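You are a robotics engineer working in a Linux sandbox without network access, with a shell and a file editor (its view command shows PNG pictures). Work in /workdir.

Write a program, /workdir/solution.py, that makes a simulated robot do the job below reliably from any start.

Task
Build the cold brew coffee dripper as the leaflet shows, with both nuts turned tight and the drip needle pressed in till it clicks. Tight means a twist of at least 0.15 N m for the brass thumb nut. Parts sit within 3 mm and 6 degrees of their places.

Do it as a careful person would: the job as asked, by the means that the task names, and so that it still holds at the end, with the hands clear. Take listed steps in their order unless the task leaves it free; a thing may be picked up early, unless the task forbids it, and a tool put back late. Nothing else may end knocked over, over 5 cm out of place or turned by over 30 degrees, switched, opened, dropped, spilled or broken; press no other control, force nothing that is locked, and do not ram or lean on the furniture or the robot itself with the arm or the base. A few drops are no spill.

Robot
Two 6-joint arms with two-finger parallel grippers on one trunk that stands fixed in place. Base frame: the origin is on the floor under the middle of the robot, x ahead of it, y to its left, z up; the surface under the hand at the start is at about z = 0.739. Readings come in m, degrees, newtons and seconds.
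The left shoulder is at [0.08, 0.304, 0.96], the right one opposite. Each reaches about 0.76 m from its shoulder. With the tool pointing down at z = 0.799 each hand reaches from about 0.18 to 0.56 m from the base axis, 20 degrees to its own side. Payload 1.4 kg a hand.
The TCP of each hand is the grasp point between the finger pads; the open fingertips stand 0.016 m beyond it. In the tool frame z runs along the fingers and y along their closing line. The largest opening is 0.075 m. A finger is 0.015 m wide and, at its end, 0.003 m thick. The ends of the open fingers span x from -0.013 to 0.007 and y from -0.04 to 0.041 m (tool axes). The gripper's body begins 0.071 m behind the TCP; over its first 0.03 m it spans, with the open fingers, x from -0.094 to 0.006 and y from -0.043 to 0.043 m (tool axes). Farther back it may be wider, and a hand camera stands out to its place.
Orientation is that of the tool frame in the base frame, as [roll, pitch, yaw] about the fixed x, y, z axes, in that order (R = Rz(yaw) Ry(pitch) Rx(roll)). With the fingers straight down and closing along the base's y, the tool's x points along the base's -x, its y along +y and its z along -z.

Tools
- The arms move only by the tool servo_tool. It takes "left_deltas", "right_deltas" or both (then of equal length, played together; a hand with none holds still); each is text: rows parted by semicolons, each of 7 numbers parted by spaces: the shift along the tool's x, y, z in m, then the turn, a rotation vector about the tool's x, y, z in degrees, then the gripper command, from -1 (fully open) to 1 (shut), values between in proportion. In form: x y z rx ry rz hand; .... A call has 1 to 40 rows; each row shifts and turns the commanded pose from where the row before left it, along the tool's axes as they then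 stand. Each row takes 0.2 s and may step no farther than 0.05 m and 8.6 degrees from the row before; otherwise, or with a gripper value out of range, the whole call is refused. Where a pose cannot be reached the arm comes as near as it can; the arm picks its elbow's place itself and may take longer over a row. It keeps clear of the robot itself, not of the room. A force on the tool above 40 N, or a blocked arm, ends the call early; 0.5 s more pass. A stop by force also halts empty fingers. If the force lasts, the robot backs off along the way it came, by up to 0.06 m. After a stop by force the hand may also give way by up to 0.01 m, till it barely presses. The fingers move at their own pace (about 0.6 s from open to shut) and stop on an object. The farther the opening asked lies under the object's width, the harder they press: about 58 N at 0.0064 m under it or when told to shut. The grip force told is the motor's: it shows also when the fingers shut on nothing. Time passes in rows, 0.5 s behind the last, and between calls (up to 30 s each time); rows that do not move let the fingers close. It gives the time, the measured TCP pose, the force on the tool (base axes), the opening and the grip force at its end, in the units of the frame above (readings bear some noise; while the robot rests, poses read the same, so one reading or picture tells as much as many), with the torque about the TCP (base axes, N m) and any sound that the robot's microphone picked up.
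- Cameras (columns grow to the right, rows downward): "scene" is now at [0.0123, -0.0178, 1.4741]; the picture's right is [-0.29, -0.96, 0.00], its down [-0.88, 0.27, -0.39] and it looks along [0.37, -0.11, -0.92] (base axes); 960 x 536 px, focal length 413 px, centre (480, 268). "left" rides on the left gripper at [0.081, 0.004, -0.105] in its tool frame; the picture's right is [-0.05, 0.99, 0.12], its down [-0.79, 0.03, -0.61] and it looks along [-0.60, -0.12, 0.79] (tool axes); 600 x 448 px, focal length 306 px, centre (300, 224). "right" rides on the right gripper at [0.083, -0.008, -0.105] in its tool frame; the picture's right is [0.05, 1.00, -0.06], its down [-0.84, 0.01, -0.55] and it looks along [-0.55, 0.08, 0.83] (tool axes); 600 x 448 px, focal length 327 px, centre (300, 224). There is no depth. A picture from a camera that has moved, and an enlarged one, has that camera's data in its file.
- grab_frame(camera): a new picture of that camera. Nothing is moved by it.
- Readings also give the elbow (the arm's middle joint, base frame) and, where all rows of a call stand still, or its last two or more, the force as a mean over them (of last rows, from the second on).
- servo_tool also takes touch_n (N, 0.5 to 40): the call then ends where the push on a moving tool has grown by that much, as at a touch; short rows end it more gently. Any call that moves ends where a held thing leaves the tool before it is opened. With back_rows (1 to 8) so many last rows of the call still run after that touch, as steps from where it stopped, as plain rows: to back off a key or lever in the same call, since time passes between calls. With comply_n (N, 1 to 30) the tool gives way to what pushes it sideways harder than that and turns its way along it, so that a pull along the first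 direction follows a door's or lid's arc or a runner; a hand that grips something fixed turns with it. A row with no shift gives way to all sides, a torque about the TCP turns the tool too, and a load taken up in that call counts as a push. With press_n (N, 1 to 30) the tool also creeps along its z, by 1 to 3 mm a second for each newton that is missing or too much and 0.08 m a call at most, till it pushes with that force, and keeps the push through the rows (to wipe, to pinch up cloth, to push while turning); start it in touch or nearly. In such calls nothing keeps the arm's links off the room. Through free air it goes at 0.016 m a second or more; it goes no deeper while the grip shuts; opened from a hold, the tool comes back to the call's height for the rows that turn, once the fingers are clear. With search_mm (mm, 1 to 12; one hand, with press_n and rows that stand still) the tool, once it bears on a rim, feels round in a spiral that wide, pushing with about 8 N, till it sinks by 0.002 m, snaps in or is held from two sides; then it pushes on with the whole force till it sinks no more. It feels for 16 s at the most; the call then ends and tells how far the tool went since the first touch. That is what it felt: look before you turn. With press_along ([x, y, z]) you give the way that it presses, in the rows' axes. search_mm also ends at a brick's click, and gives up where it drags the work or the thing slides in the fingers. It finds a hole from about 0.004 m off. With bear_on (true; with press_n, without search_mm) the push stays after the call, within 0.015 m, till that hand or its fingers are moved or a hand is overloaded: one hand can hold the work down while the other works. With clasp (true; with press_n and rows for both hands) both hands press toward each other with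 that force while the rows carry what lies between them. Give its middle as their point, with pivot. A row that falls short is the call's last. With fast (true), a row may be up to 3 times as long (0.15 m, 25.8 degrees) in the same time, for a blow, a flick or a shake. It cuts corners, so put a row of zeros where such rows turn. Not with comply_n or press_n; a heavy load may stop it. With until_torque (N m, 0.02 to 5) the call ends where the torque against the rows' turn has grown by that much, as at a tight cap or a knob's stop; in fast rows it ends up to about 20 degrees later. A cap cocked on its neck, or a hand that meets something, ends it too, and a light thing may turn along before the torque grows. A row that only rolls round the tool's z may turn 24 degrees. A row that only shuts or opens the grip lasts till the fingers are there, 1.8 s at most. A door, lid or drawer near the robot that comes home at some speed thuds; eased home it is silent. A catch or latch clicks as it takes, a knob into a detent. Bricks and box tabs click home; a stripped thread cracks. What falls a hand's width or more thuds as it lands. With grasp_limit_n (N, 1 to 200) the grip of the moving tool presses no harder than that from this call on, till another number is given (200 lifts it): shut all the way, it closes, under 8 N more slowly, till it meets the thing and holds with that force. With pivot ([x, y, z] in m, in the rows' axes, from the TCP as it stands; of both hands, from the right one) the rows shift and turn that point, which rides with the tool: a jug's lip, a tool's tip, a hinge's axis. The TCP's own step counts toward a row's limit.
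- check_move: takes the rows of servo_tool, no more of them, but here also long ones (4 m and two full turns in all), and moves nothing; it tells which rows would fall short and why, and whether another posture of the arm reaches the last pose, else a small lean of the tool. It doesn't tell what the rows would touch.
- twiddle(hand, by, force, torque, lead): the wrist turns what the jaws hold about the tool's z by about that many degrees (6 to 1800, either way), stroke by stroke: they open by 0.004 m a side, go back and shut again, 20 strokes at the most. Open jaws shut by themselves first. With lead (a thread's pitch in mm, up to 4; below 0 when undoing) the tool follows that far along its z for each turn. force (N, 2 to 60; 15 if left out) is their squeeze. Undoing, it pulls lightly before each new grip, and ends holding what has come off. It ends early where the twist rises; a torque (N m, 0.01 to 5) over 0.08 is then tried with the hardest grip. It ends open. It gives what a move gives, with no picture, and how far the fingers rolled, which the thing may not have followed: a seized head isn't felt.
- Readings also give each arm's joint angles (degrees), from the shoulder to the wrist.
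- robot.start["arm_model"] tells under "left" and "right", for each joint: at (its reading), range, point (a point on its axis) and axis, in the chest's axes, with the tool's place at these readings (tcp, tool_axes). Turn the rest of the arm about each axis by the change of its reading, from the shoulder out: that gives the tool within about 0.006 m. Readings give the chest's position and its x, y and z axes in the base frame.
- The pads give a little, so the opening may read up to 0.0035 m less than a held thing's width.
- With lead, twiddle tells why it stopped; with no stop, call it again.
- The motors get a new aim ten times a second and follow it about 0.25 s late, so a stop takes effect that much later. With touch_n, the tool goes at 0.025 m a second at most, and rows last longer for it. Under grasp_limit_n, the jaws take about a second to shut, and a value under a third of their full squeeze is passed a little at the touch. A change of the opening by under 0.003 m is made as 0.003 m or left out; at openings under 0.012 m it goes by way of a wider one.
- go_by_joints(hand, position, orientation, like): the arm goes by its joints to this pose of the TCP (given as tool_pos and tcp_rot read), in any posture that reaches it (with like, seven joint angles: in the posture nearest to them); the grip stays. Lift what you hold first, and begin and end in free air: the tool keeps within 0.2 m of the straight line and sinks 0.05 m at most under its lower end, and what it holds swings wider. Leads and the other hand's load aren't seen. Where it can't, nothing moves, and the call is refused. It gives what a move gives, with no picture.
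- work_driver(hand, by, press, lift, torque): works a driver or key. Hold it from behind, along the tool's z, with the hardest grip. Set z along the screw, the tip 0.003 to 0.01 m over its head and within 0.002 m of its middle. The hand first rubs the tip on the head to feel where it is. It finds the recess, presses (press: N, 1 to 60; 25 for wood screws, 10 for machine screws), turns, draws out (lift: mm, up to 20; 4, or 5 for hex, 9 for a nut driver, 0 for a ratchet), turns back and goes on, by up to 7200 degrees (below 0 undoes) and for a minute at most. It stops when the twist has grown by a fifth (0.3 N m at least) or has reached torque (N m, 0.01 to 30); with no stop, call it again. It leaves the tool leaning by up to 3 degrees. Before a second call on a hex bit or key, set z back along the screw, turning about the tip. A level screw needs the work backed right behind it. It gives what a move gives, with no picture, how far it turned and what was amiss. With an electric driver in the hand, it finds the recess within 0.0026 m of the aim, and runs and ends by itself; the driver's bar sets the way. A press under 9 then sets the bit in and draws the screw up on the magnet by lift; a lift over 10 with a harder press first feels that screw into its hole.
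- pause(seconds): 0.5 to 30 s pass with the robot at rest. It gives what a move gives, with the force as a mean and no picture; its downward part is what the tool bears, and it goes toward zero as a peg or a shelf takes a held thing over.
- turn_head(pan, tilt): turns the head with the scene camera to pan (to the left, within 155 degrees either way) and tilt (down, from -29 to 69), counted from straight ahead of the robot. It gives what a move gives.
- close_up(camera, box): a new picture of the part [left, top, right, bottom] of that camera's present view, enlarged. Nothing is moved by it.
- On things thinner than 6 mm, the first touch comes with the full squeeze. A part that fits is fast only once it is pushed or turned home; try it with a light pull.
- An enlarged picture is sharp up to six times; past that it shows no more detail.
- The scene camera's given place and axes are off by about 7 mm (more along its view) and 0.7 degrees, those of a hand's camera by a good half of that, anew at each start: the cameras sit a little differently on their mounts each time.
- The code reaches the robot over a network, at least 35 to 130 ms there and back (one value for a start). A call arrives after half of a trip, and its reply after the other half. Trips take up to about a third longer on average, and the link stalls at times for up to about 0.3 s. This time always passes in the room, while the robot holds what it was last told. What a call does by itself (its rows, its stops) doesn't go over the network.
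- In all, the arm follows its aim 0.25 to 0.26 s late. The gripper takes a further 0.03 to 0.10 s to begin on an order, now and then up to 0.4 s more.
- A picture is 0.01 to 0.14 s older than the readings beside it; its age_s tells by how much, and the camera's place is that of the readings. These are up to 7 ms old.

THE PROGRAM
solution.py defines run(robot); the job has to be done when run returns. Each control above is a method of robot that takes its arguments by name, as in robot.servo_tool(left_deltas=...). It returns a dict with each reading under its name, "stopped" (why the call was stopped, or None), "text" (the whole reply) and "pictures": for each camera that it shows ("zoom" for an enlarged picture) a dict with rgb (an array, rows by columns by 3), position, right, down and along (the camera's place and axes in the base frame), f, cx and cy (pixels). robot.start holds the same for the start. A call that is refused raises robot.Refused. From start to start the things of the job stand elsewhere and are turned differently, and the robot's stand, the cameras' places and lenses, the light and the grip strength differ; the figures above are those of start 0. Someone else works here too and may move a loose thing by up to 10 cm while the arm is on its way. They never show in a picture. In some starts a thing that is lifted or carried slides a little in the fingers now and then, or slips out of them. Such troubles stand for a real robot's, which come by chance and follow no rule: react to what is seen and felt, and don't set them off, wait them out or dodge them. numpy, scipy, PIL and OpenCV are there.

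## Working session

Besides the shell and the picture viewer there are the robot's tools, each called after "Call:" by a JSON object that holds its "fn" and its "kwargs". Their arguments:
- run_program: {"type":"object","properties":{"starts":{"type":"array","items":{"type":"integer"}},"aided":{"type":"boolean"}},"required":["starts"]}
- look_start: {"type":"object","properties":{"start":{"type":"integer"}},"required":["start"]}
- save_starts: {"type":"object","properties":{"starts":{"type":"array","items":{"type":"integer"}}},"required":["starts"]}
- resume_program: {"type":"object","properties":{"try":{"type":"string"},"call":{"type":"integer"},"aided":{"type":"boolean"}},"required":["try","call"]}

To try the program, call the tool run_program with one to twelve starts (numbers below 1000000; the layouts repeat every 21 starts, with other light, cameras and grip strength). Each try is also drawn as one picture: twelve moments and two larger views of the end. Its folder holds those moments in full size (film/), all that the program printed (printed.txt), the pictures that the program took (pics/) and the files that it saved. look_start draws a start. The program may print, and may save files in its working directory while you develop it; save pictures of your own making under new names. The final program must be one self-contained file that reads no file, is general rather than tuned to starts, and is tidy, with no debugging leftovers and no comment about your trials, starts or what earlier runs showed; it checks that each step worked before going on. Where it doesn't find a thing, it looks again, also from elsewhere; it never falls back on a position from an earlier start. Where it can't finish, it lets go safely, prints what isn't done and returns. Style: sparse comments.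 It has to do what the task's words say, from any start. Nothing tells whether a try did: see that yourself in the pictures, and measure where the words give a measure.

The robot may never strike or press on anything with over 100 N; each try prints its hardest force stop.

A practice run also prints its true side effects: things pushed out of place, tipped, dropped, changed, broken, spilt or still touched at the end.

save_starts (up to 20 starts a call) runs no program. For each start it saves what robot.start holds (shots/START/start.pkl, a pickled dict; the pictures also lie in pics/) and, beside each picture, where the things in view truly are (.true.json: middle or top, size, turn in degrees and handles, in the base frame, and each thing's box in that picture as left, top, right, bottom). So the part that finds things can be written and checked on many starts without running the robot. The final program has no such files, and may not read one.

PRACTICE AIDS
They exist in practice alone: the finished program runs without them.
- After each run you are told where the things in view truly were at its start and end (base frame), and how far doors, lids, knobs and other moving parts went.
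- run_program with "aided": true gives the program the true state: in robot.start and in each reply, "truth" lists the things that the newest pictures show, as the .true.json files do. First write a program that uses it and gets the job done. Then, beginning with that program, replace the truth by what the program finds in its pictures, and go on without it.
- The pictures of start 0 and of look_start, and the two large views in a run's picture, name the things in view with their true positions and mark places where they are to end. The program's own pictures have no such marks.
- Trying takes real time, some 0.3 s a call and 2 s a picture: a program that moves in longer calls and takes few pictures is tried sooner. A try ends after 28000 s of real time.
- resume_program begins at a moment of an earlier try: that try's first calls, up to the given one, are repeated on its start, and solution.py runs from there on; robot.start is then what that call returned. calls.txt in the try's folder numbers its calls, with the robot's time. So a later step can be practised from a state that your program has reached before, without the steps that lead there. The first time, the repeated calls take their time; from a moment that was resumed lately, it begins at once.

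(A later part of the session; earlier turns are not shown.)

```bash
cd /workdir && cat src/c_shapes.py src/c_body.py
```

```text
from b_kin import *


# ---------------------------------------------------------------- shapes

SLACK = 0.05 * MM


class Wall:
    """A convex outline, scaled along an upward profile of (size, height) corners in mm."""

    def __init__(self, outline, profile, centre=(0, 0), sharp=False):
        self.round = outline is None
        if self.round:
            a = np.arange(48) * np.pi / 24
            outline = np.c_[np.cos(a), np.sin(a)]
        self.outline = np.asarray(outline, float)
        self.profile = np.array(profile, float) * MM
        self.centre = np.array(centre, float) * MM
        self.sharp = sharp
        self.sides = np.roll(self.outline, -1, 0) - self.outline
        self.normals = unit(self.sides[:, ::-1] * (1, -1))
        self.offsets = np.sum(self.normals * self.outline, 1)

    def sizes_at(self, z):
        for (a, z0), (b, z1) in zip(self.profile, self.profile[1:]):
            if z0 < z < z1:
                return a, b
        return None

    def loop(self, size, z, step):
        ends = np.cumsum(np.linalg.norm(self.sides, axis=1))
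        count = 4 * max(6, int(ends[-1] * size / step / 4))
        at = (np.arange(count) + 0.5) * ends[-1] / count
        k = np.searchsorted(ends, at)
        along = unit(self.sides[k])
        xy = (self.outline[k] + self.sides[k] - along * (ends[k] - at)[:, None]) * size + self.centre
        return np.c_[xy, np.full(count, z), along, np.zeros(count)]

    def uprights(self, eye, step):
        """Upright edges: a sharp outline's corners, or else the two contours seen from the eye."""
        found = []
        to_eye = eye[:2] - self.centre
        for (a, z0), (b, z1) in zip(self.profile, self.profile[1:]):
            if z1 - z0 < 2.5 * MM:
                continue
            if self.sharp:
                spots = self.outline
            elif self.round:
                cos = (a + (b - a) * (eye[2] - z0) / (z1 - z0)) / (norm(to_eye) + 1e-9)
                if abs(cos) > 0.97:
                    continue
                angles = np.arctan2(to_eye[1], to_eye[0]) + np.arccos(cos) * np.array([-1, 1])
                spots = np.c_[np.cos(angles), np.sin(angles)]
            else:
                facing = self.normals @ to_eye > self.offsets * a
                spots = self.outline[facing != np.roll(facing, 1)]
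            count = max(2, int((z1 - z0) / step))
            t = (np.arange(count)[:, None] + 0.5) / count
            for spot in spots:
                low, high = np.r_[spot * a + self.centre, z0], np.r_[spot * b + self.centre, z1]
                found.append(np.c_[low + t * (high - low), np.tile(unit(high - low), (count, 1))])
        return found

    def outside(self, xy, size):
        """Signed distance of points from the outline."""
        if self.round:
            return np.linalg.norm(xy - self.centre, axis=-1) - size
        return np.max((xy - self.centre) @ self.normals.T - self.offsets * size, -1)

    def clip(self, start, way, size):
        """The stretch of each line that runs inside the outline."""
        start = start - self.centre
        if not self.round:
            return clip_planes(start, way, self.normals, self.offsets * size - SLACK)
        a, b = np.sum(way * way, 1) + 1e-15, np.sum(start * way, 1)
        root = b * b - a * (np.sum(start * start, 1) - (size - SLACK) ** 2)
        half = np.where(root > 0, np.sqrt(np.abs(root)), -1.0)
        return (-b - half) / a, (-b + half) / a


def clip_planes(start, way, normals, offsets):
    rate = way @ normals.T
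    rate[np.abs(rate) < 1e-12] = 1e-12
    t = (offsets - start @ normals.T) / rate
    return np.where(rate < 0, t, -np.inf).max(1), np.where(rate > 0, t, np.inf).min(1)


class Piece:
    """One outer wall less the walls of its holes."""

    def __init__(self, outer, *holes, clear=False, rings=(), step=2 * MM):
        self.outer, self.clear, self.step = outer, clear, step
        self.walls = (outer,) + holes
        loops = [w.loop(size, z, step) for w in self.walls for size, z in w.profile]
        loops += [outer.loop(outer.profile[-1, 0], z * MM, 2 * step) for z in rings]
        self.loops = np.vstack(loops)
        self.corners = np.vstack([np.c_[outer.outline * size + outer.centre, np.full(len(outer.outline), z)]
                                  for size, z in outer.profile])
        levels = np.unique(np.concatenate([w.profile[:, 1] for w in self.walls]))
        self.slabs = []
        for z0, z1 in zip(levels, levels[1:]):
            z = (z0 + z1) / 2
            self.slabs.append((z0, z1, outer.sizes_at(z), [(h, h.sizes_at(z)) for h in holes if h.sizes_at(z)]))

    def edges(self, eye):
        return np.vstack([self.loops] + [e for w in self.walls for e in w.uprights(eye, self.step)])

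    def hides(self, P, eye):
        hidden = np.zeros(len(P), bool)
        way = eye - P
        way[np.abs(way[:, 2]) < 1e-9, 2] = 1e-9
        for z0, z1, sizes, holes in () if self.clear else self.slabs:
            ta, tb = (z0 + SLACK - P[:, 2]) / way[:, 2], (z1 - SLACK - P[:, 2]) / way[:, 2]
            t0, t1 = self.outer.clip(P[:, :2], way[:, :2], min(sizes))
            t0 = np.maximum(np.maximum(t0, np.minimum(ta, tb)), 0)
            t1 = np.minimum(np.minimum(t1, np.maximum(ta, tb)), 1)
            k = np.flatnonzero((t1 > t0) & ~hidden)
            for hole, widths in holes:
                if len(k):
                    ends = [hole.outside(P[k, :2] + t[k, None] * way[k, :2], max(widths)) for t in (t0, t1)]
                    k = k[np.maximum(*ends) > SLACK]
            hidden[k] = True
        return hidden

    def distance(self, P):
        nearest = np.full(len(P), np.inf)
        for z0, z1, sizes, holes in self.slabs:
            aside = self.outer.outside(P[:, :2], max(sizes))
            for hole, widths in holes:
                aside = np.maximum(aside, -hole.outside(P[:, :2], min(widths)))
            above = np.maximum(z0 - P[:, 2], P[:, 2] - z1)
            nearest = np.minimum(nearest, np.where((aside > 0) & (above > 0), np.hypot(aside, above), np.maximum(aside, above)))
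        return nearest


class Solid:
    """The convex hull of corners in mm, with those of its edges that show well."""

    def __init__(self, corners, lines=()):
        self.corners = np.array(corners, float) * MM
        planes = np.unique(ConvexHull(self.corners).equations.round(7), axis=0)
        self.normals, self.offsets = planes[:, :3], -planes[:, 3]
        rows = [np.zeros((0, 6))]
        for a, b, count in lines:
            a, b, t = np.multiply(a, MM), np.multiply(b, MM), (np.arange(count)[:, None] + 0.5) / count
            rows.append(np.c_[a + t * (b - a), np.tile(unit(b - a), (count, 1))])
        self.lines = np.vstack(rows)

    def edges(self, eye):
        return self.lines

    def hides(self, P, eye):
        t0, t1 = clip_planes(P, eye - P, self.normals, self.offsets - SLACK)
        return np.minimum(t1, 1) > np.maximum(t0, 0)

    def distance(self, P):
        return np.max(P @ self.normals.T - self.offsets, 1)


class Balls:
    def __init__(self, balls):
        self.centres, self.radii = balls[:, :3], balls[:, 3]
        self.corners = np.vstack([self.centres + np.outer(self.radii, 1.8 * d) for d in np.r_[np.eye(3), -np.eye(3)]])

    def hides(self, P, eye):
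        way, to = P - eye, self.centres - eye
        length = np.linalg.norm(way, axis=1, keepdims=True)
        along = way @ to.T / length
        return np.any((np.sum(to * to, 1) - along ** 2 < self.radii ** 2) & (along > 0) & (along < length), 1)

    def distance(self, P):
        return np.min(np.linalg.norm(P[:, None] - self.centres, axis=2) - self.radii, 1)


class Shape:
    """A union of pieces, with its origin in the middle of its foot."""

    def __init__(self, *pieces):
        self.pieces = pieces
        self.corners = np.vstack([p.corners for p in pieces])
        self.low, self.high = self.corners.min(0), self.corners.max(0)
        self.height = self.high[2]
        self.radius = np.linalg.norm(self.corners[:, :2], axis=1).max()
        self.middle = (self.low + self.high) / 2
        self.reach = np.linalg.norm(self.corners - self.middle, axis=1).max()

    def edges(self, eye):
        """Rows of point and direction along every edge."""
        return np.vstack([p.edges(eye) for p in self.pieces])

    def hides(self, P, eye):
        way, to = unit(P - eye), self.middle - eye
        near = np.flatnonzero(to @ to - (way @ to) ** 2 < self.reach ** 2)
        hidden = np.zeros(len(P), bool)
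        for piece in self.pieces if len(near) else ():
            hidden[near] |= piece.hides(P[near], eye)
        return hidden

    def distance(self, P):
        return np.min([p.distance(P) for p in self.pieces], 0)

    @cached_property
    def skin(self):
        """Points spread over the surface."""
        counts = np.minimum(np.ceil((self.high - self.low) / (1.5 * MM)).astype(int) + 1, 70)
        axes = [np.linspace(a, b, n) for a, b, n in zip(self.low, self.high, counts)]
        P = np.stack(np.meshgrid(*axes), -1).reshape(-1, 3)
        P = P[np.random.default_rng(0).permutation(len(P))[:30000]]
        inner = np.all([self.distance(P + d * 1.6 * MM) < 1e-6 for d in np.r_[np.eye(3), -np.eye(3)]], 0)
        P = np.vstack([self.corners, P[(self.distance(P) < 1e-6) & ~inner]])
        return P[np.unique(np.round(P / (10 * MM)), axis=0, return_index=True)[1]]


def turned(*profile):
    return Wall(None, profile)


def square(*profile, x=0):
    return Wall([(1, -1), (1, 1), (-1, 1), (-1, -1)], profile, (x, 0), sharp=True)


def block(length, width, height, y=0):
    outline = np.array([(1, -1), (1, 1), (-1, 1), (-1, -1)]) * (length / 2, width / 2)
    return Piece(Wall(outline, [(1, 0), (1, height)], (0, y), sharp=True), step=4 * MM)


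def plate(discs, height, facets):
    a = np.arange(facets) * 2 * np.pi / facets
    points = np.vstack([np.c_[x + r * np.cos(a), y + r * np.sin(a)] for x, y, r in discs])
    return Wall(points[ConvexHull(points).vertices], [(1, 0), (1, height)])


def leaning_sheet(lean):
    def at(y, up):
        return up * np.sin(lean), y, up * np.cos(lean)

    lines = [(at(-220, up), at(220, up), 50) for up in (0, 312)] + [(at(y, 0), at(y, 312), 40) for y in (-220, 220)]
    lines += [(at(-211, up), at(211, up), 30) for up in (9, 99, 189, 279)]
    lines += [(at(70.3 * k, 99), at(70.3 * k, 279), 14) for k in range(-3, 4)]
    return Solid([p for y in (-220, 220) for p in (at(y, 0), at(y, 312), (175, y, 0))], lines)


SPAN = 72
SHAPES = {
    'base': Shape(Piece(plate([(x, y, 14) for x in (-86, 86) for y in (-48, 48)], 26, 16),
                        turned((30.5, 12), (30.5, 25), (31.5, 26)),
                        *[square((6.3, 12), (6.3, 25), (7.3, 26), x=x) for x in (-SPAN, SPAN)], step=3 * MM)),
    'shelf': Shape(Piece(plate([(0, 0, 36), (SPAN, 0, 17), (-SPAN, 0, 17)], 10, 24),
                         turned((22.5, 0), (22.5, 9), (23.5, 10)),
                         *[square((6.4, 0), (6.4, 9), (7.4, 10), x=x) for x in (-SPAN, SPAN)], step=3 * MM)),
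    'cup': Shape(Piece(turned((29, 0), (30, 1), (30, 31.8)), turned((26.6, 4), (26.6, 31), (27.6, 31.8)))),
    'beaker': Shape(Piece(turned((24.2, 0), (26, 2), (26, 84.7)), turned((23, 4), (23, 84.7)),
                          clear=True, rings=(35, 47, 59, 71))),
    'funnel': Shape(Piece(turned((20.4, 0), (22.4, 2), (22.4, 8), (28, 8), (28, 22.7)),
                          turned((2.7, 0), (2.7, 3), (19.2, 3), (19.2, 11), (25, 15), (25.3, 22.7)))),
    'long': Shape(Piece(square((5, 0), (6, 1), (6, 13), (11, 13), (11, 132), (6, 132), (6, 154), (5, 155)), step=3 * MM)),
    'amber': Shape(Piece(turned((20.2, 0), (22, 2), (22, 28), (27, 28), (27, 62.7)),
                         turned((18.8, 4), (18.8, 31), (24, 34), (24, 62.7)), clear=True)),
    'filter': Shape(Piece(turned((17, 0), (18, 1), (18, 4), (2, 4), (2, 37), (6, 39), (6, 49), (5, 50)))),
    'dish': Shape(Piece(turned((22, 0), (23.4, 1.5), (23.4, 6), (28, 6), (28, 17.7)),
                        turned((20.3, 2.6), (20.3, 9), (25.6, 12), (25.6, 17.7)))),
    'short': Shape(Piece(square((11, 0), (11, 70), (6, 70), (6, 77.5), (5, 78.7))),
                   Piece(turned((3, 78.7), (3, 89), (2, 90)))),
    'nut': Shape(Piece(turned((12.2, 0), (12.2, 11), (9, 15.3)), step=1.5 * MM)),
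    'flask': Shape(Piece(turned((20.2, 0), (22, 2), (22, 22), (30, 22), (30, 76.6)),
                         turned((19, 3), (19, 25), (27, 28), (27, 76.6)), clear=True, rings=(35.7, 46, 56.5, 67)),
                   Piece(turned((7.8, 3), (7.8, 16)), turned((3, 3), (3, 12), (6, 16)))),
    'needle': Shape(Piece(turned((1, 0), (2.5, 2.5), (2.5, 80), (6.3, 80), (6.3, 98), (4.4, 100)))),
    'lid': Shape(Piece(turned((24.8, 0), (26.4, 1.6), (26.4, 6), (30, 6), (30, 15), (29, 16)),
                       turned((9.2, 0), (7.7, 1.4), (7.7, 16)))),
    'rack': Shape(block(220, 60, 18)),
    'rest': Shape(block(190, 11, 15.3, -42), block(190, 11, 15.3, 42), block(11, 73, 6)),
    'leaflet': Shape(leaning_sheet(33 * DEG)),
}
from c_shapes import *


# ---------------------------------------------------------------- the robot's own body

OPEN = 0.075
FINGER_FRONT = 5.3
# Sections of a finger in mm: z, x of its back edge, y of its inner and of its outer face.
FINGER = np.array([(16, -7, 0, 3.2), (2, -19.3, 0, 5.8), (-10, -30.2, 0.3, 8), (-21.6, -40.8, 1, 12.5),
                   (-39.7, -60, 2.2, 19.7), (-54, -96, 3.2, 24.5), (-64, -96, 3.5, 24.5)])
FINGER_LINES = [((5.3, 3.4, 15.2), (5.4, 7.9, -10.2), 14), ((5.4, 7.9, -10.2), (6.1, 22.8, -47.5), 16),
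                ((-7.7, 0.4, 14.8), (-16.7, 0.3, 4.8), 4), ((-16.7, 0.3, 4.8), (-44.4, 2.2, -25.5), 16),
                ((5.5, 0.6, 16.3), (5.6, 1.8, 16.4), 3), ((4, 3.8, -52.8), (-12, 3.8, -52.8), 6)]
CROSSBAR = ((7.3, -30, -63.9), (6.1, -15, -62.6), 8)


def finger_shape(side):
    def section(z, back, inner, outer):
        return [(x, side * y, z) for x in (FINGER_FRONT + 0.7, back - 0.7) for y in (inner - 0.3, outer + 0.7)]
    return Shape(*[Solid(section(*FINGER[a]) + section(*FINGER[b])) for a, b in ((0, 2), (2, 4), (4, 5), (5, 6))])


def finger_outline(hand, gap):
    """The edges of both fingers that the hand's own camera sees."""
    lines = []
    for side in (-1, 1):
        for a, b, count in FINGER_LINES + [CROSSBAR] * (side == SIDE[hand]):
            lines.append((*[(x, side * (y + gap / 2 / MM), z) for x, y, z in (a, b)], count))
    return Shape(Solid(CARRIAGE.corners / MM - (0, 0, 10), lines))


FINGERS = {side: finger_shape(side) for side in (-1, 1)}
CARRIAGE = Shape(Solid([(x, y, z) for x in (-94, 6) for y in (-62, 62) for z in (-92, -63)]))


@lru_cache(None)
def hand_balls(gap_mm):
    """Centres and radii of balls that fill the gripper, in the tool frame."""
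    balls = []
    for z in (15, 11, 6, 0, -7, -15, -24, -34, -44, -55):
        back, inner, outer = (np.interp(-z, -FINGER[:, 0], FINGER[:, k]) for k in (1, 2, 3))
        r = (outer - inner) / 2
        for x in np.linspace(FINGER_FRONT - r, back + r, 2 + int((FINGER_FRONT - back - 2 * r) / max(6, 1.3 * r))):
            balls += [(x, side * (gap_mm / 2 + inner + r), z, r) for side in (-1, 1)]
    balls += [(x, y, -78, 16) for x in (-80, -56, -32, -8) for y in (-36, -12, 12, 36)]
    balls += [(-44, 0, z, 31) for z in (-110, -140, -170, -195)] + [(-70, 0, -102, 22)]
    return np.array(balls) * MM


FINGER_BALLS, LINK_BALLS = len(hand_balls(0)) - 21, 12


def camera_balls(mount):
    """Balls that fill a hand camera and its stalk, in the tool frame."""
    housing = mount[:3, 3] - 0.028 * mount[:3, 2]
    stalk = np.linspace((-0.012, 0, -0.127), housing, 10)[:-1]
    return np.vstack([np.c_[stalk, np.full(len(stalk), 0.008)], np.r_[housing, 0.02]])


def with_radii(centres, radii):
    return np.concatenate([centres, np.broadcast_to(radii, centres.shape[:-1])[..., None]], -1)


def link_balls(points, axes):
    """Balls that fill the wrist, the forearm and the upper arm."""
    lift, elbow, bend, wrist = np.moveaxis(points, -2, 0)[1:5]
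    centres = np.stack([wrist + 0.06 * axes[..., 4, :], (bend + wrist) / 2 + 0.04 * axes[..., 4, :],
                        *np.linspace(bend, elbow, 7), *np.linspace(elbow, lift, 6)[1:4]], -2)
    return with_radii(centres, np.r_[0.038, 0.04, np.full(10, 0.046)])


def moved_balls(T, balls):
    return with_radii(balls[:, :3] @ np.swapaxes(T[..., :3, :3], -1, -2) + T[..., None, :3, 3], balls[:, 3])
```

```bash
cd /workdir && cat src/d_fit.py src/e_world.py
```

```text
from c_body import *


# ---------------------------------------------------------------- fitting shapes to pictures

OPPONENT = np.array([[0.3, 0.5, 0.2], [0.9, -0.9, 0.0], [0.35, 0.35, -0.7]], np.float32)


def sample(image, uv):
    uv = uv.astype(np.float32)
    return cv2.remap(image, uv[..., 0], uv[..., 1], cv2.INTER_LINEAR, borderMode=cv2.BORDER_REPLICATE)


def edge_strength(slope, light):
    contrast = (slope / (0.8 + 0.012 * light)) ** 2
    return contrast / (1 + contrast)


class Picture:
    def __init__(self, data, camera=None):
        self.camera = camera
        self.rgb = np.asarray(data['rgb'], np.uint8)
        self.f = float(data['f'])
        self.centre = np.array([data['cx'], data['cy']]) - 0.5
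        self.size = np.array(self.rgb.shape[1::-1])
        U, _, V = np.linalg.svd(np.c_[data['right'], data['down'], data['along']])
        self.told = frame(data['position'], U @ V)

    def project(self, P):
        return self.centre + self.f * P[..., :2] / np.maximum(P[..., 2:], 1e-4)

    def ray(self, uv):
        xy = (np.asarray(uv, float) - self.centre) / self.f
        return np.concatenate([xy, np.ones(xy.shape[:-1] + (1,))], -1)

    def shows(self, P, border=3):
        uv = self.project(P)
        return (P[..., 2] > 0.01) & np.all((uv > border) & (uv < self.size - 1 - border), -1)

    @cached_property
    def tones(self):
        return cv2.GaussianBlur(cv2.transform(self.rgb.astype(np.float32), OPPONENT), (0, 0), 0.6)

    @cached_property
    def hues(self):
        """Logarithms of brightness, redness and blueness at half size."""
        small = cv2.pyrDown(self.rgb).astype(np.float32)
        return cv2.transform(np.log(small + 8), np.array([[1 / 3, 1 / 3, 1 / 3], [1, -1, 0], [0, -1, 1]]))

    @cached_property
    def pyramid(self):
        """Edge strength in eight directions, max-pooled to five resolutions."""
        gx = cv2.Sobel(self.tones, -1, 1, 0, scale=0.125)
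        gy = cv2.Sobel(self.tones, -1, 0, 1, scale=0.125)
        add = np.ones((1, 3))
        a = cv2.GaussianBlur(cv2.transform(gx * gx - gy * gy, add), (0, 0), 1.0)
        b = cv2.GaussianBlur(cv2.transform(2 * gx * gy, add), (0, 0), 1.0)
        power, angle = cv2.cartToPolar(a, b)
        crest = power / (cv2.dilate(power, np.ones((3, 3))) + 1e-6)
        strength = edge_strength(0.7 * np.sqrt(power), cv2.blur(self.tones[..., 0], (7, 7))) * crest
        layers, levels = [], []
        for k in range(8):
            off = np.abs(np.abs(angle - np.float32(k * np.pi / 4)) - np.float32(np.pi))
            layers.append((255 * strength * np.clip((off - 2.1) / 0.5, 0, 1)).astype(np.uint8))
        for _ in range(5):
            levels.append(np.array([cv2.GaussianBlur(m, (3, 3), 0.7) for m in layers]))
            layers = [cv2.dilate(m, np.ones((3, 3)))[::2, ::2] for m in layers]
        return levels

    def strength(self, uv, normal, level):
        """Edge strength, from 0 to 1, across the normals at these pixels."""
        maps = self.pyramid[level]
        way = np.round(np.arctan2(normal[..., 1], normal[..., 0]) * 8 / np.pi).astype(int) % 8
        cell = (uv / 2 ** level + 0.5).astype(np.int32)
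        u, v = np.clip(cell[..., 0], 0, maps.shape[2] - 1), np.clip(cell[..., 1], 0, maps.shape[1] - 1)
        return maps[way, v, u] * np.float32(1 / 255)

    def crossings(self, uv, normal, reach):
        """Offsets and strengths of the edges that cross each normal."""
        steps = np.arange(-reach - 2, reach + 3)
        line = uv[:, None] + steps[:, None] * normal[:, None]
        along = normal[:, None, ::-1] * (1, -1)
        tones = sum(sample(self.tones, line + k * along) for k in (-3, -1.5, 0, 1.5, 3)) / 5
        slope = np.linalg.norm(tones[:, 2:] - tones[:, :-2], axis=2) / 2
        left, mid, right = slope[:, :-2], slope[:, 1:-1], slope[:, 2:]
        peak = (mid > left) & (mid >= right)
        fine = np.where(peak, 0.5 * (right - left) / (np.abs(2 * mid - left - right) + 1e-6), 0)
        return steps[2:-2] + fine, edge_strength(mid, tones[:, 2:-2, 0]) * peak


def stitch(whole, tiles):
    """One picture out of enlarged parts of the whole view, with that view's exposure."""
    f = tiles[0]['f']
    corners = [-f / t['f'] * np.array([t['cx'], t['cy']]) for t in tiles]
    origin = np.min(corners, 0)
    ends = [c - origin + f / t['f'] * np.array(t['rgb'].shape[1::-1]) for t, c in zip(tiles, corners)]
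    rgb = np.zeros((*np.max(ends, 0).astype(int)[::-1], 3), np.uint8)
    for t, corner in zip(tiles, corners):
        part, shrink = np.asarray(t['rgb'], np.uint8), whole['f'] / t['f']
        u, v = np.maximum(corner * whole['f'] / f + (whole['cx'], whole['cy']), 0).round().astype(int)
        same = whole['rgb'][v:v + round(part.shape[0] * shrink), u:u + round(part.shape[1] * shrink)]
        part = cv2.transform(part, np.diag(same.mean((0, 1)) / part.mean((0, 1))))
        cv2.warpAffine(part, np.c_[f / t['f'] * np.eye(2), corner - origin], rgb.shape[1::-1],
                       rgb, cv2.INTER_CUBIC, cv2.BORDER_TRANSPARENT)
    return dict(tiles[0], rgb=rgb, cx=-origin[0], cy=-origin[1])


def unhidden(P, blockers):
    """Which points the camera sees past the blockers, each a shape and the transform from the camera into it."""
    seen = np.ones(len(P), bool)
    for shape, back in blockers:
        if seen.any():
            seen[seen] = ~shape.hides(apply(back, P[seen]), back[:3, 3])
    return seen


class Trace:
    """The visible edge points of one shape in one picture."""

    def __init__(self, picture, view, index, shape, A, blockers):
        self.picture, self.view, self.index = picture, view, index
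        edges = shape.edges(np.linalg.inv(A)[:3, 3])
        edges = edges[picture.shows(apply(A, edges[:, :3]))]
        self.edges = edges[unhidden(apply(A, edges[:, :3]), blockers)]
        self.points = np.c_[self.edges[:, :3], np.ones(len(self.edges))]
        self.support = np.zeros(len(self.edges))

    def place(self, A, slopes):
        P = self.points @ A[:3].T
        self.depth = np.maximum(P[:, 2], 0.01)
        self.uv = self.picture.project(P)
        along = unit(self.picture.project(P + 1e-4 * self.edges[:, 3:] @ A[:3, :3].T) - self.uv)
        self.normal = along[:, ::-1] * (1, -1)
        dP = np.einsum('kij,nj->nik', slopes[:, :3], self.points)
        z = self.depth[:, None, None]
        self.motion = self.picture.f * (dP[:, :2] - P[:, :2, None] * dP[:, 2:] / z) / z
        self.across = np.einsum('ni,nik->nk', self.normal, self.motion)


class Fit:
    """Finds the parameters, each of unit variance about zero, that lay shapes' edges on those of pictures.

    views holds each picture with its blockers; model(x) gives for each the shapes' transforms into its camera.
    """

    def __init__(self, views, shapes, model, count):
        self.views, self.shapes, self.model, self.x = views, shapes, model, np.zeros(count)
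        self.information = np.eye(count)
        self.slopes = (np.array([model(0.01 * e) for e in np.eye(count)]) - model(self.x)) * 100
        self.retrace()

    def retrace(self):
        self.traces = []
        for v, ((picture, blockers), places) in enumerate(zip(self.views, self.model(self.x))):
            blockers = list(zip(self.shapes, np.linalg.inv(places))) + blockers
            traces = [Trace(picture, v, k, shape, places[k], blockers) for k, shape in enumerate(self.shapes)]
            self.traces += [t for t in traces if len(t.edges) > 3]
        self.place()

    def place(self):
        places = self.model(self.x)
        for t in self.traces:
            t.place(places[t.view, t.index], self.slopes[:, t.view, t.index])

    def search(self, rng, swarm=700):
        """Coarse-to-fine random search within the prior."""
        if not self.traces:
            return self
        thin = max(1, sum(len(t.uv) for t in self.traces) // 500)
        picks = [slice(None, None, min(thin, 1 + len(t.uv) // 60)) for t in self.traces]
        across = np.vstack([t.across[k] for t, k in zip(self.traces, picks)])
        gain, axes = np.linalg.eigh(across.T @ across / len(across))
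        if gain.sum() < 1.5:
            return self
        top = int(np.clip(np.ceil(np.log2(np.sqrt(gain.sum()) / 3 + 1e-3)), 0, 4))
        X = 1.3 * rng.standard_normal((2 * swarm, len(self.x)))
        X[0] = self.x
        X = self.x + (X - self.x) @ (axes * (gain > 0.05)) @ axes.T
        for level in np.repeat(np.arange(top, -1, -1), 2):
            score = -0.004 * len(across) * np.sum(X ** 2, 1)
            moves = (X - self.x).astype(np.float32)
            for t, k in zip(self.traces, picks):
                uv = np.tensordot(moves, t.motion[k].astype(np.float32), (1, 2)) + t.uv[k].astype(np.float32)
                score += t.picture.strength(uv, t.normal[k], level).sum(1)
            best = X[np.argsort(-score)[:swarm // 14]]
            spread = 0.7 * (gain > 0.05) / np.sqrt(1 + np.maximum(gain, 0) / 4.0 ** level)
            X = np.repeat(best, 13, 0)
            X = np.vstack([best, X + (rng.standard_normal(X.shape) * spread) @ axes.T])
        self.x = best[0]
        self.retrace()
        return self

    def refine(self, widths=(2.5, 1.8, 1.2, 0.9, 0.8)):
        """Gauss-Newton steps toward softly assigned edges, with a shrinking tolerance in pixels."""
        for width in widths:
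            found = [t.picture.crossings(t.uv, t.normal, int(3 * width + 2)) for t in self.traces]
            step = np.zeros(len(self.x))
            for _ in range(4):
                H, g = np.eye(len(self.x)), -self.x
                for t, (offset, strength) in zip(self.traces, found):
                    miss = offset - (t.across @ step)[:, None]
                    near = strength * np.exp(-0.5 * (miss / width) ** 2)
                    total = near.sum(1) + 1e-9
                    aim = (near * offset).sum(1) / total
                    weight = total / (total + 0.25) / (1.0 + (0.4 * MM * t.picture.f / t.depth) ** 2)
                    H = H + t.across.T @ (weight[:, None] * t.across)
                    g = g + t.across.T @ (weight * aim)
                    t.support = (strength * np.exp(-0.5 * (miss / 1.2) ** 2)).max(1)
                step = np.linalg.solve(H, g)
            self.x, self.information = self.x + step, H
            self.place()
        return self

    def support(self, index=None, view=None):
        """How much of the visible outline lies on edges, and how many points that is of."""
        parts = [t.support for t in self.traces if index in (None, t.index) and view in (None, t.view)]
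        if not parts:
            return 0.0, 0
        points = np.concatenate(parts)
        return float(points.mean()), len(points)
from d_fit import *


# ---------------------------------------------------------------- what is believed about the robot and the things

def spread(aside, up, tilt, turn):
    """Standard deviations of a pose, from mm and degrees."""
    return np.array([aside * MM, aside * MM, up * MM, tilt * DEG, tilt * DEG, turn * DEG])


class Belief:
    """One Gaussian over everything that is known only roughly."""

    def __init__(self):
        self.x, self.P = np.zeros(0), np.zeros((0, 0))

    def add(self, sigma, mean=0.0):
        k = len(self.x) + np.arange(len(sigma))
        self.x, self.P = np.r_[self.x, np.zeros(len(k)) + mean], np.pad(self.P, (0, len(k)))
        self.loosen(k, sigma)
        return k

    def loosen(self, k, sigma):
        self.P[k, k] += np.square(sigma)

    def fade(self, k, sigma, keep=0.0):
        self.x[k] *= keep
        self.P[k] *= keep
        self.P[:, k] *= keep
        self.loosen(k, np.sqrt(1 - keep ** 2) * sigma)

    def factor(self, k):
        """L such that x + L z, with z of unit variance, has the right spread in the entries k."""
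        k = k[np.diag(self.P)[k] > 1e-14]
        sigma = np.sqrt(np.diag(self.P)[k])
        gain, axes = np.linalg.eigh(self.P[np.ix_(k, k)] / np.outer(sigma, sigma))
        live = gain > 1e-8
        return self.P[:, k] / sigma @ axes[:, live] / np.sqrt(gain[live])

    def update(self, L, z, covariance):
        self.x = self.x + L @ z
        P = self.P - L @ (np.eye(len(z)) - covariance) @ L.T
        self.P = (P + P.T) / 2


class Limb:
    """An arm's readings and how its true pose differs from them."""

    PLAY = np.array([0.1, 0.1, 0.1, 0.14, 0.12, 0.15]) * DEG
    BACKLASH = np.array([0.11, 0.05, 0.05, 0.05, 0.07, 0.06]) * DEG

    def __init__(self, belief, name, start):
        self.belief, self.name = belief, name
        self.footing = belief.add(np.array([17, 3, 3, 0.2, 0.4, 0]) * spread(1, 1, 1, 1), (0, 0, 0, 0, -1.2 * DEG, 0))
        self.offsets = belief.add(np.array([1.2, 1.5, 1.5, 3.5, 3, 3]) * DEG)
        self.sag = belief.add(np.array([0, 1, 1.5, 2.5, 2.5, 0]) * DEG, np.array([0, 1.5, -1, 10, 14, 0]) * DEG)
        self.play = belief.add(self.PLAY)
        self.entries = np.r_[self.footing, self.offsets, self.sag, self.play]
        self.q, self.slack = None, np.zeros(6)
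        self.take_readings(start)
        self.mount = inv(self.read) @ Picture(start['pictures'][name]).told

    def take_readings(self, reply):
        roll, pitch, yaw = np.radians(reply[self.name + '_tcp_rot'])
        self.read = frame(reply[self.name + '_tool_pos'], rz(yaw) @ ry(pitch) @ rx(roll))
        self.gap = float(reply[self.name + '_finger_gap'])
        self.force, self.torque = (np.array(reply[self.name + key], float) for key in ('_contact_force', '_ft_torque'))
        q = inverse(self.name, self.read)
        if self.q is not None:
            moved = np.abs(q - self.q).sum()
            self.belief.fade(self.play, self.PLAY, np.exp(-moved / 2 - min(0.2, 30 * moved)))
            self.slack = np.clip(self.slack - (q - self.q), -self.BACKLASH, self.BACKLASH)
        self.q, self.levers = q, self.levers_at(q)

    def levers_at(self, q):
        T, points, axes = chain(self.name, q)
        arm = apply(T, (-0.044, 0, -0.11)) - points
        return axes[:, 1] * arm[:, 0] - axes[:, 0] * arm[:, 1]

    def error(self, levers, x):
        return x[self.offsets] + x[self.play] + x[self.sag] * levers + self.slack

    def angles(self, x=None):
        return self.q + self.error(self.levers, self.belief.x if x is None else x)

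    def stand(self, x=None):
        shift, turn = (self.belief.x if x is None else x)[self.footing].reshape(2, 3)
        return frame(shoulder(self.name) + shift, rot(turn)) @ frame(-shoulder(self.name))

    def pose(self, x=None):
        return self.stand(x) @ forward(self.name, self.angles(x))

    def tool(self, q):
        return self.stand() @ forward(self.name, q)

    def posture(self, T):
        return inverse(self.name, inv(self.stand()) @ T)

    def angles_to_read(self, q):
        return q - self.error(self.levers_at(q - self.belief.x[self.offsets]), self.belief.x)

    def leeway(self, q):
        return np.minimum(leeway(q - self.belief.x[self.offsets]), leeway(q) + 2 * DEG)

    def way(self, a, b):
        return norm((a - b) * (0.4, 0.35, 0.3, 0.15, 0.15, 0.1))

    def subdivide(self, path, step, turn):
        """Postures along a joint path, at most this far apart at the tool."""
        postures = [path[:1]]
        for a, b in zip(path, path[1:]):
            T = forward(self.name, np.linspace(a, b, 9))
            strides = np.max([gap_between(A, B) for A, B in zip(T, T[1:])], 0) / (step, turn)
            postures.append(np.linspace(a, b, 2 + int(8 * strides.max()))[1:])
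        return np.vstack(postures)

    def balls(self, q=None, gap=None, load=np.zeros((0, 4))):
        T, points, axes = chain(self.name, self.angles() if q is None else q)
        gap = self.gap if gap is None else gap
        carried = np.vstack([hand_balls(round(gap / MM)), self.camera_balls, load])
        balls = np.concatenate([moved_balls(T, carried), link_balls(points, axes)], -2)
        return with_radii(apply(self.stand(), balls[..., :3]), balls[..., 3])

    @cached_property
    def camera_balls(self):
        return camera_balls(self.mount)

    def blockers(self, own_camera):
        T = self.pose()
        shapes = [(FINGERS[side], T @ frame((0, side * self.gap / 2, 0))) for side in FINGERS] + [(CARRIAGE, T)]
        if not own_camera:
            shapes.append((Shape(Balls(self.balls()[len(hand_balls(0)) - 5:] + (0, 0, 0, 0.004))), np.eye(4)))
        return shapes


class Thing:
    """Lies on the table, rests on another thing or is held by an arm; local is None while it is lost."""

    def __init__(self, world, kind):
        self.world, self.kind, self.shape = world, kind, SHAPES[kind]
        self.own = world.belief.add(np.zeros(6))
        self.parent = self.local = None
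        self.pivot = np.eye(4)
        self.seated = False

    def put(self, parent, local, sigma, pivot=np.eye(4)):
        """On another thing, local is given at nominal size. The spread applies about the pivot."""
        self.parent, self.local, self.pivot = parent, local, pivot
        self.world.belief.fade(self.own, sigma)

    def lay(self, T, sigma):
        """Has it lie by itself at this pose; the spread applies in level axes."""
        self.put(None, raised(T, -self.world.table), sigma, frame(R=T[:3, :3].T))

    def loosen(self, sigma):
        self.world.belief.loosen(self.own, sigma)

    def pose(self, x=None):
        x = self.world.belief.x if x is None else x
        local = self.local
        if isinstance(self.parent, Thing):
            local = frame(local[:3, 3] * x[SCALE], local[:3, :3])
        under = self.parent.pose(x) if self.parent else frame((0, 0, x[TABLE]))
        return under @ local @ self.pivot @ twist(x[self.own]) @ inv(self.pivot)

    def place(self, x=None):
        """Like pose, with the size in it."""
        return self.pose(x) @ scaled(self.world.size_of(self.kind, x))

    @property
    def entries(self):
        return np.r_[self.own, self.parent.entries if self.parent else TABLE]

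    @property
    def position(self):
        return self.pose()[:3, 3]

    @property
    def middle(self):
        return apply(self.place(), self.shape.middle)

    @property
    def corners(self):
        return apply(self.place(), self.shape.corners)

    @property
    def held(self):
        return isinstance(self.parent, Limb)


SCALE, TABLE = 0, 1
KINDS = ['base', 'cup', 'beaker', 'funnel', 'long', 'long', 'shelf', 'shelf', 'amber', 'filter', 'dish', 'short',
         'short', 'nut', 'nut', 'flask', 'needle', 'lid', 'rack', 'rest', 'leaflet']
FITTINGS = ('rack', 'rest', 'leaflet')
TRUNK = Shape(Solid([(x, y, z) for x in (-200, 155) for y in (-400, 400) for z in (0, 905)]))
JITTER = spread(0.15, 0.3, 0.01, 0.05)


class World:
    def __init__(self, start, limb=Limb):
        self.belief = Belief()
        self.belief.add([0.05], 1.0)
        self.belief.add([0.008], 0.741)
        self.mounts = {'scene': self.belief.add(spread(4.5, 10, 0.45, 0.45))}
        self.mounts.update({name: self.belief.add(spread(2.5, 5.6, 0.25, 0.25)) for name in SIDE})
        self.arms = {name: limb(self.belief, name, start) for name in SIDE}
        self.things = [Thing(self, kind) for kind in KINDS]
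        self.rng = np.random.default_rng(0)
        self.table_edges = None

    def inside_table(self, P):
        return -np.max(P[..., :2] @ self.table_edges[:, :2].T + self.table_edges[:, 2], -1)

    @property
    def scale(self):
        return self.belief.x[SCALE]

    @property
    def table(self):
        return self.belief.x[TABLE]

    def size_of(self, kind, x=None):
        return 1.0 if kind in ('leaflet', 'rest') else (self.belief.x if x is None else x)[SCALE]

    def all(self, *kinds):
        return [t for t in self.things if t.kind in kinds]

    def one(self, kind):
        return self.all(kind)[0]

    def known(self, but=()):
        return [t for t in self.things if t.local is not None and t not in but]

    def camera(self, picture, x=None):
        x = self.belief.x if x is None else x
        T = picture.told @ twist(x[self.mounts[picture.camera]])
        arm = self.arms.get(picture.camera)
        return arm.pose(x) @ inv(arm.read) @ T if arm else T

    def blockers(self, picture, but=()):
        shapes = [(t.shape, t.place()) for t in self.known(but)]
        for arm in self.arms.values():
            shapes += arm.blockers(arm.name == picture.camera)
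        C = self.camera(picture)
        return [(shape, np.linalg.inv(A) @ C) for shape, A in shapes]

    def fit(self, pictures, things):
        """Fits the things to the pictures; the belief stays as it is till the fit is accepted."""
        cameras = [p.camera for p in pictures]
        entries = [[SCALE]] + [t.entries for t in things] + [self.mounts[c] for c in cameras]
        entries += [self.arms[c].entries for c in cameras if c in self.arms]
        L = self.belief.factor(np.unique(np.concatenate(entries)))
        mean, count = self.belief.x.copy(), L.shape[1]

        def model(z):
            x = mean + L @ z[:count]
            places = np.array([t.place(x) for t in things]) @ scaled(1 + 0.003 * z[count])
            jitters = z[count + 1:].reshape(-1, 6) * JITTER
            return np.array([inv(self.camera(p, x) @ twist(j)) @ places for p, j in zip(pictures, jitters)])

        views = [(p, self.blockers(p, things)) for p in pictures]
        fit = Fit(views, [t.shape for t in things], model, count + 1 + 6 * len(pictures))
        fit.factor = L
        return fit.search(self.rng).refine()

    def outcome(self, fit):
        return self.belief.x + fit.factor @ fit.x[:fit.factor.shape[1]]

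    def accept(self, fit):
        count = fit.factor.shape[1]
        self.belief.update(fit.factor, fit.x[:count], np.linalg.inv(fit.information)[:count, :count])

    def fit_fingers(self, picture):
        """Finds how a hand's camera sits from the fingers in its picture."""
        arm, mount = self.arms[picture.camera], self.mounts[picture.camera]
        L, mean = self.belief.factor(mount), self.belief.x.copy()

        def model(z):
            seat = inv(arm.read) @ picture.told @ twist((mean + L @ z[:6])[mount])
            return np.array([[inv(seat @ twist(z[6:] * spread(0.3, 0.3, 0.1, 0.1)))]])

        fits = [Fit([(picture, [])], [finger_outline(arm.name, arm.gap)], model, 12).search(self.rng).refine((3, 2, 1.5, 1))
                for _ in range(2)]
        fit = max(fits, key=Fit.support)
        fit.factor = L
        if fit.support()[0] > 0.6:
            self.accept(fit)
            arm.mount = inv(arm.read) @ picture.told @ twist(self.belief.x[mount])
            return True
        return False
```

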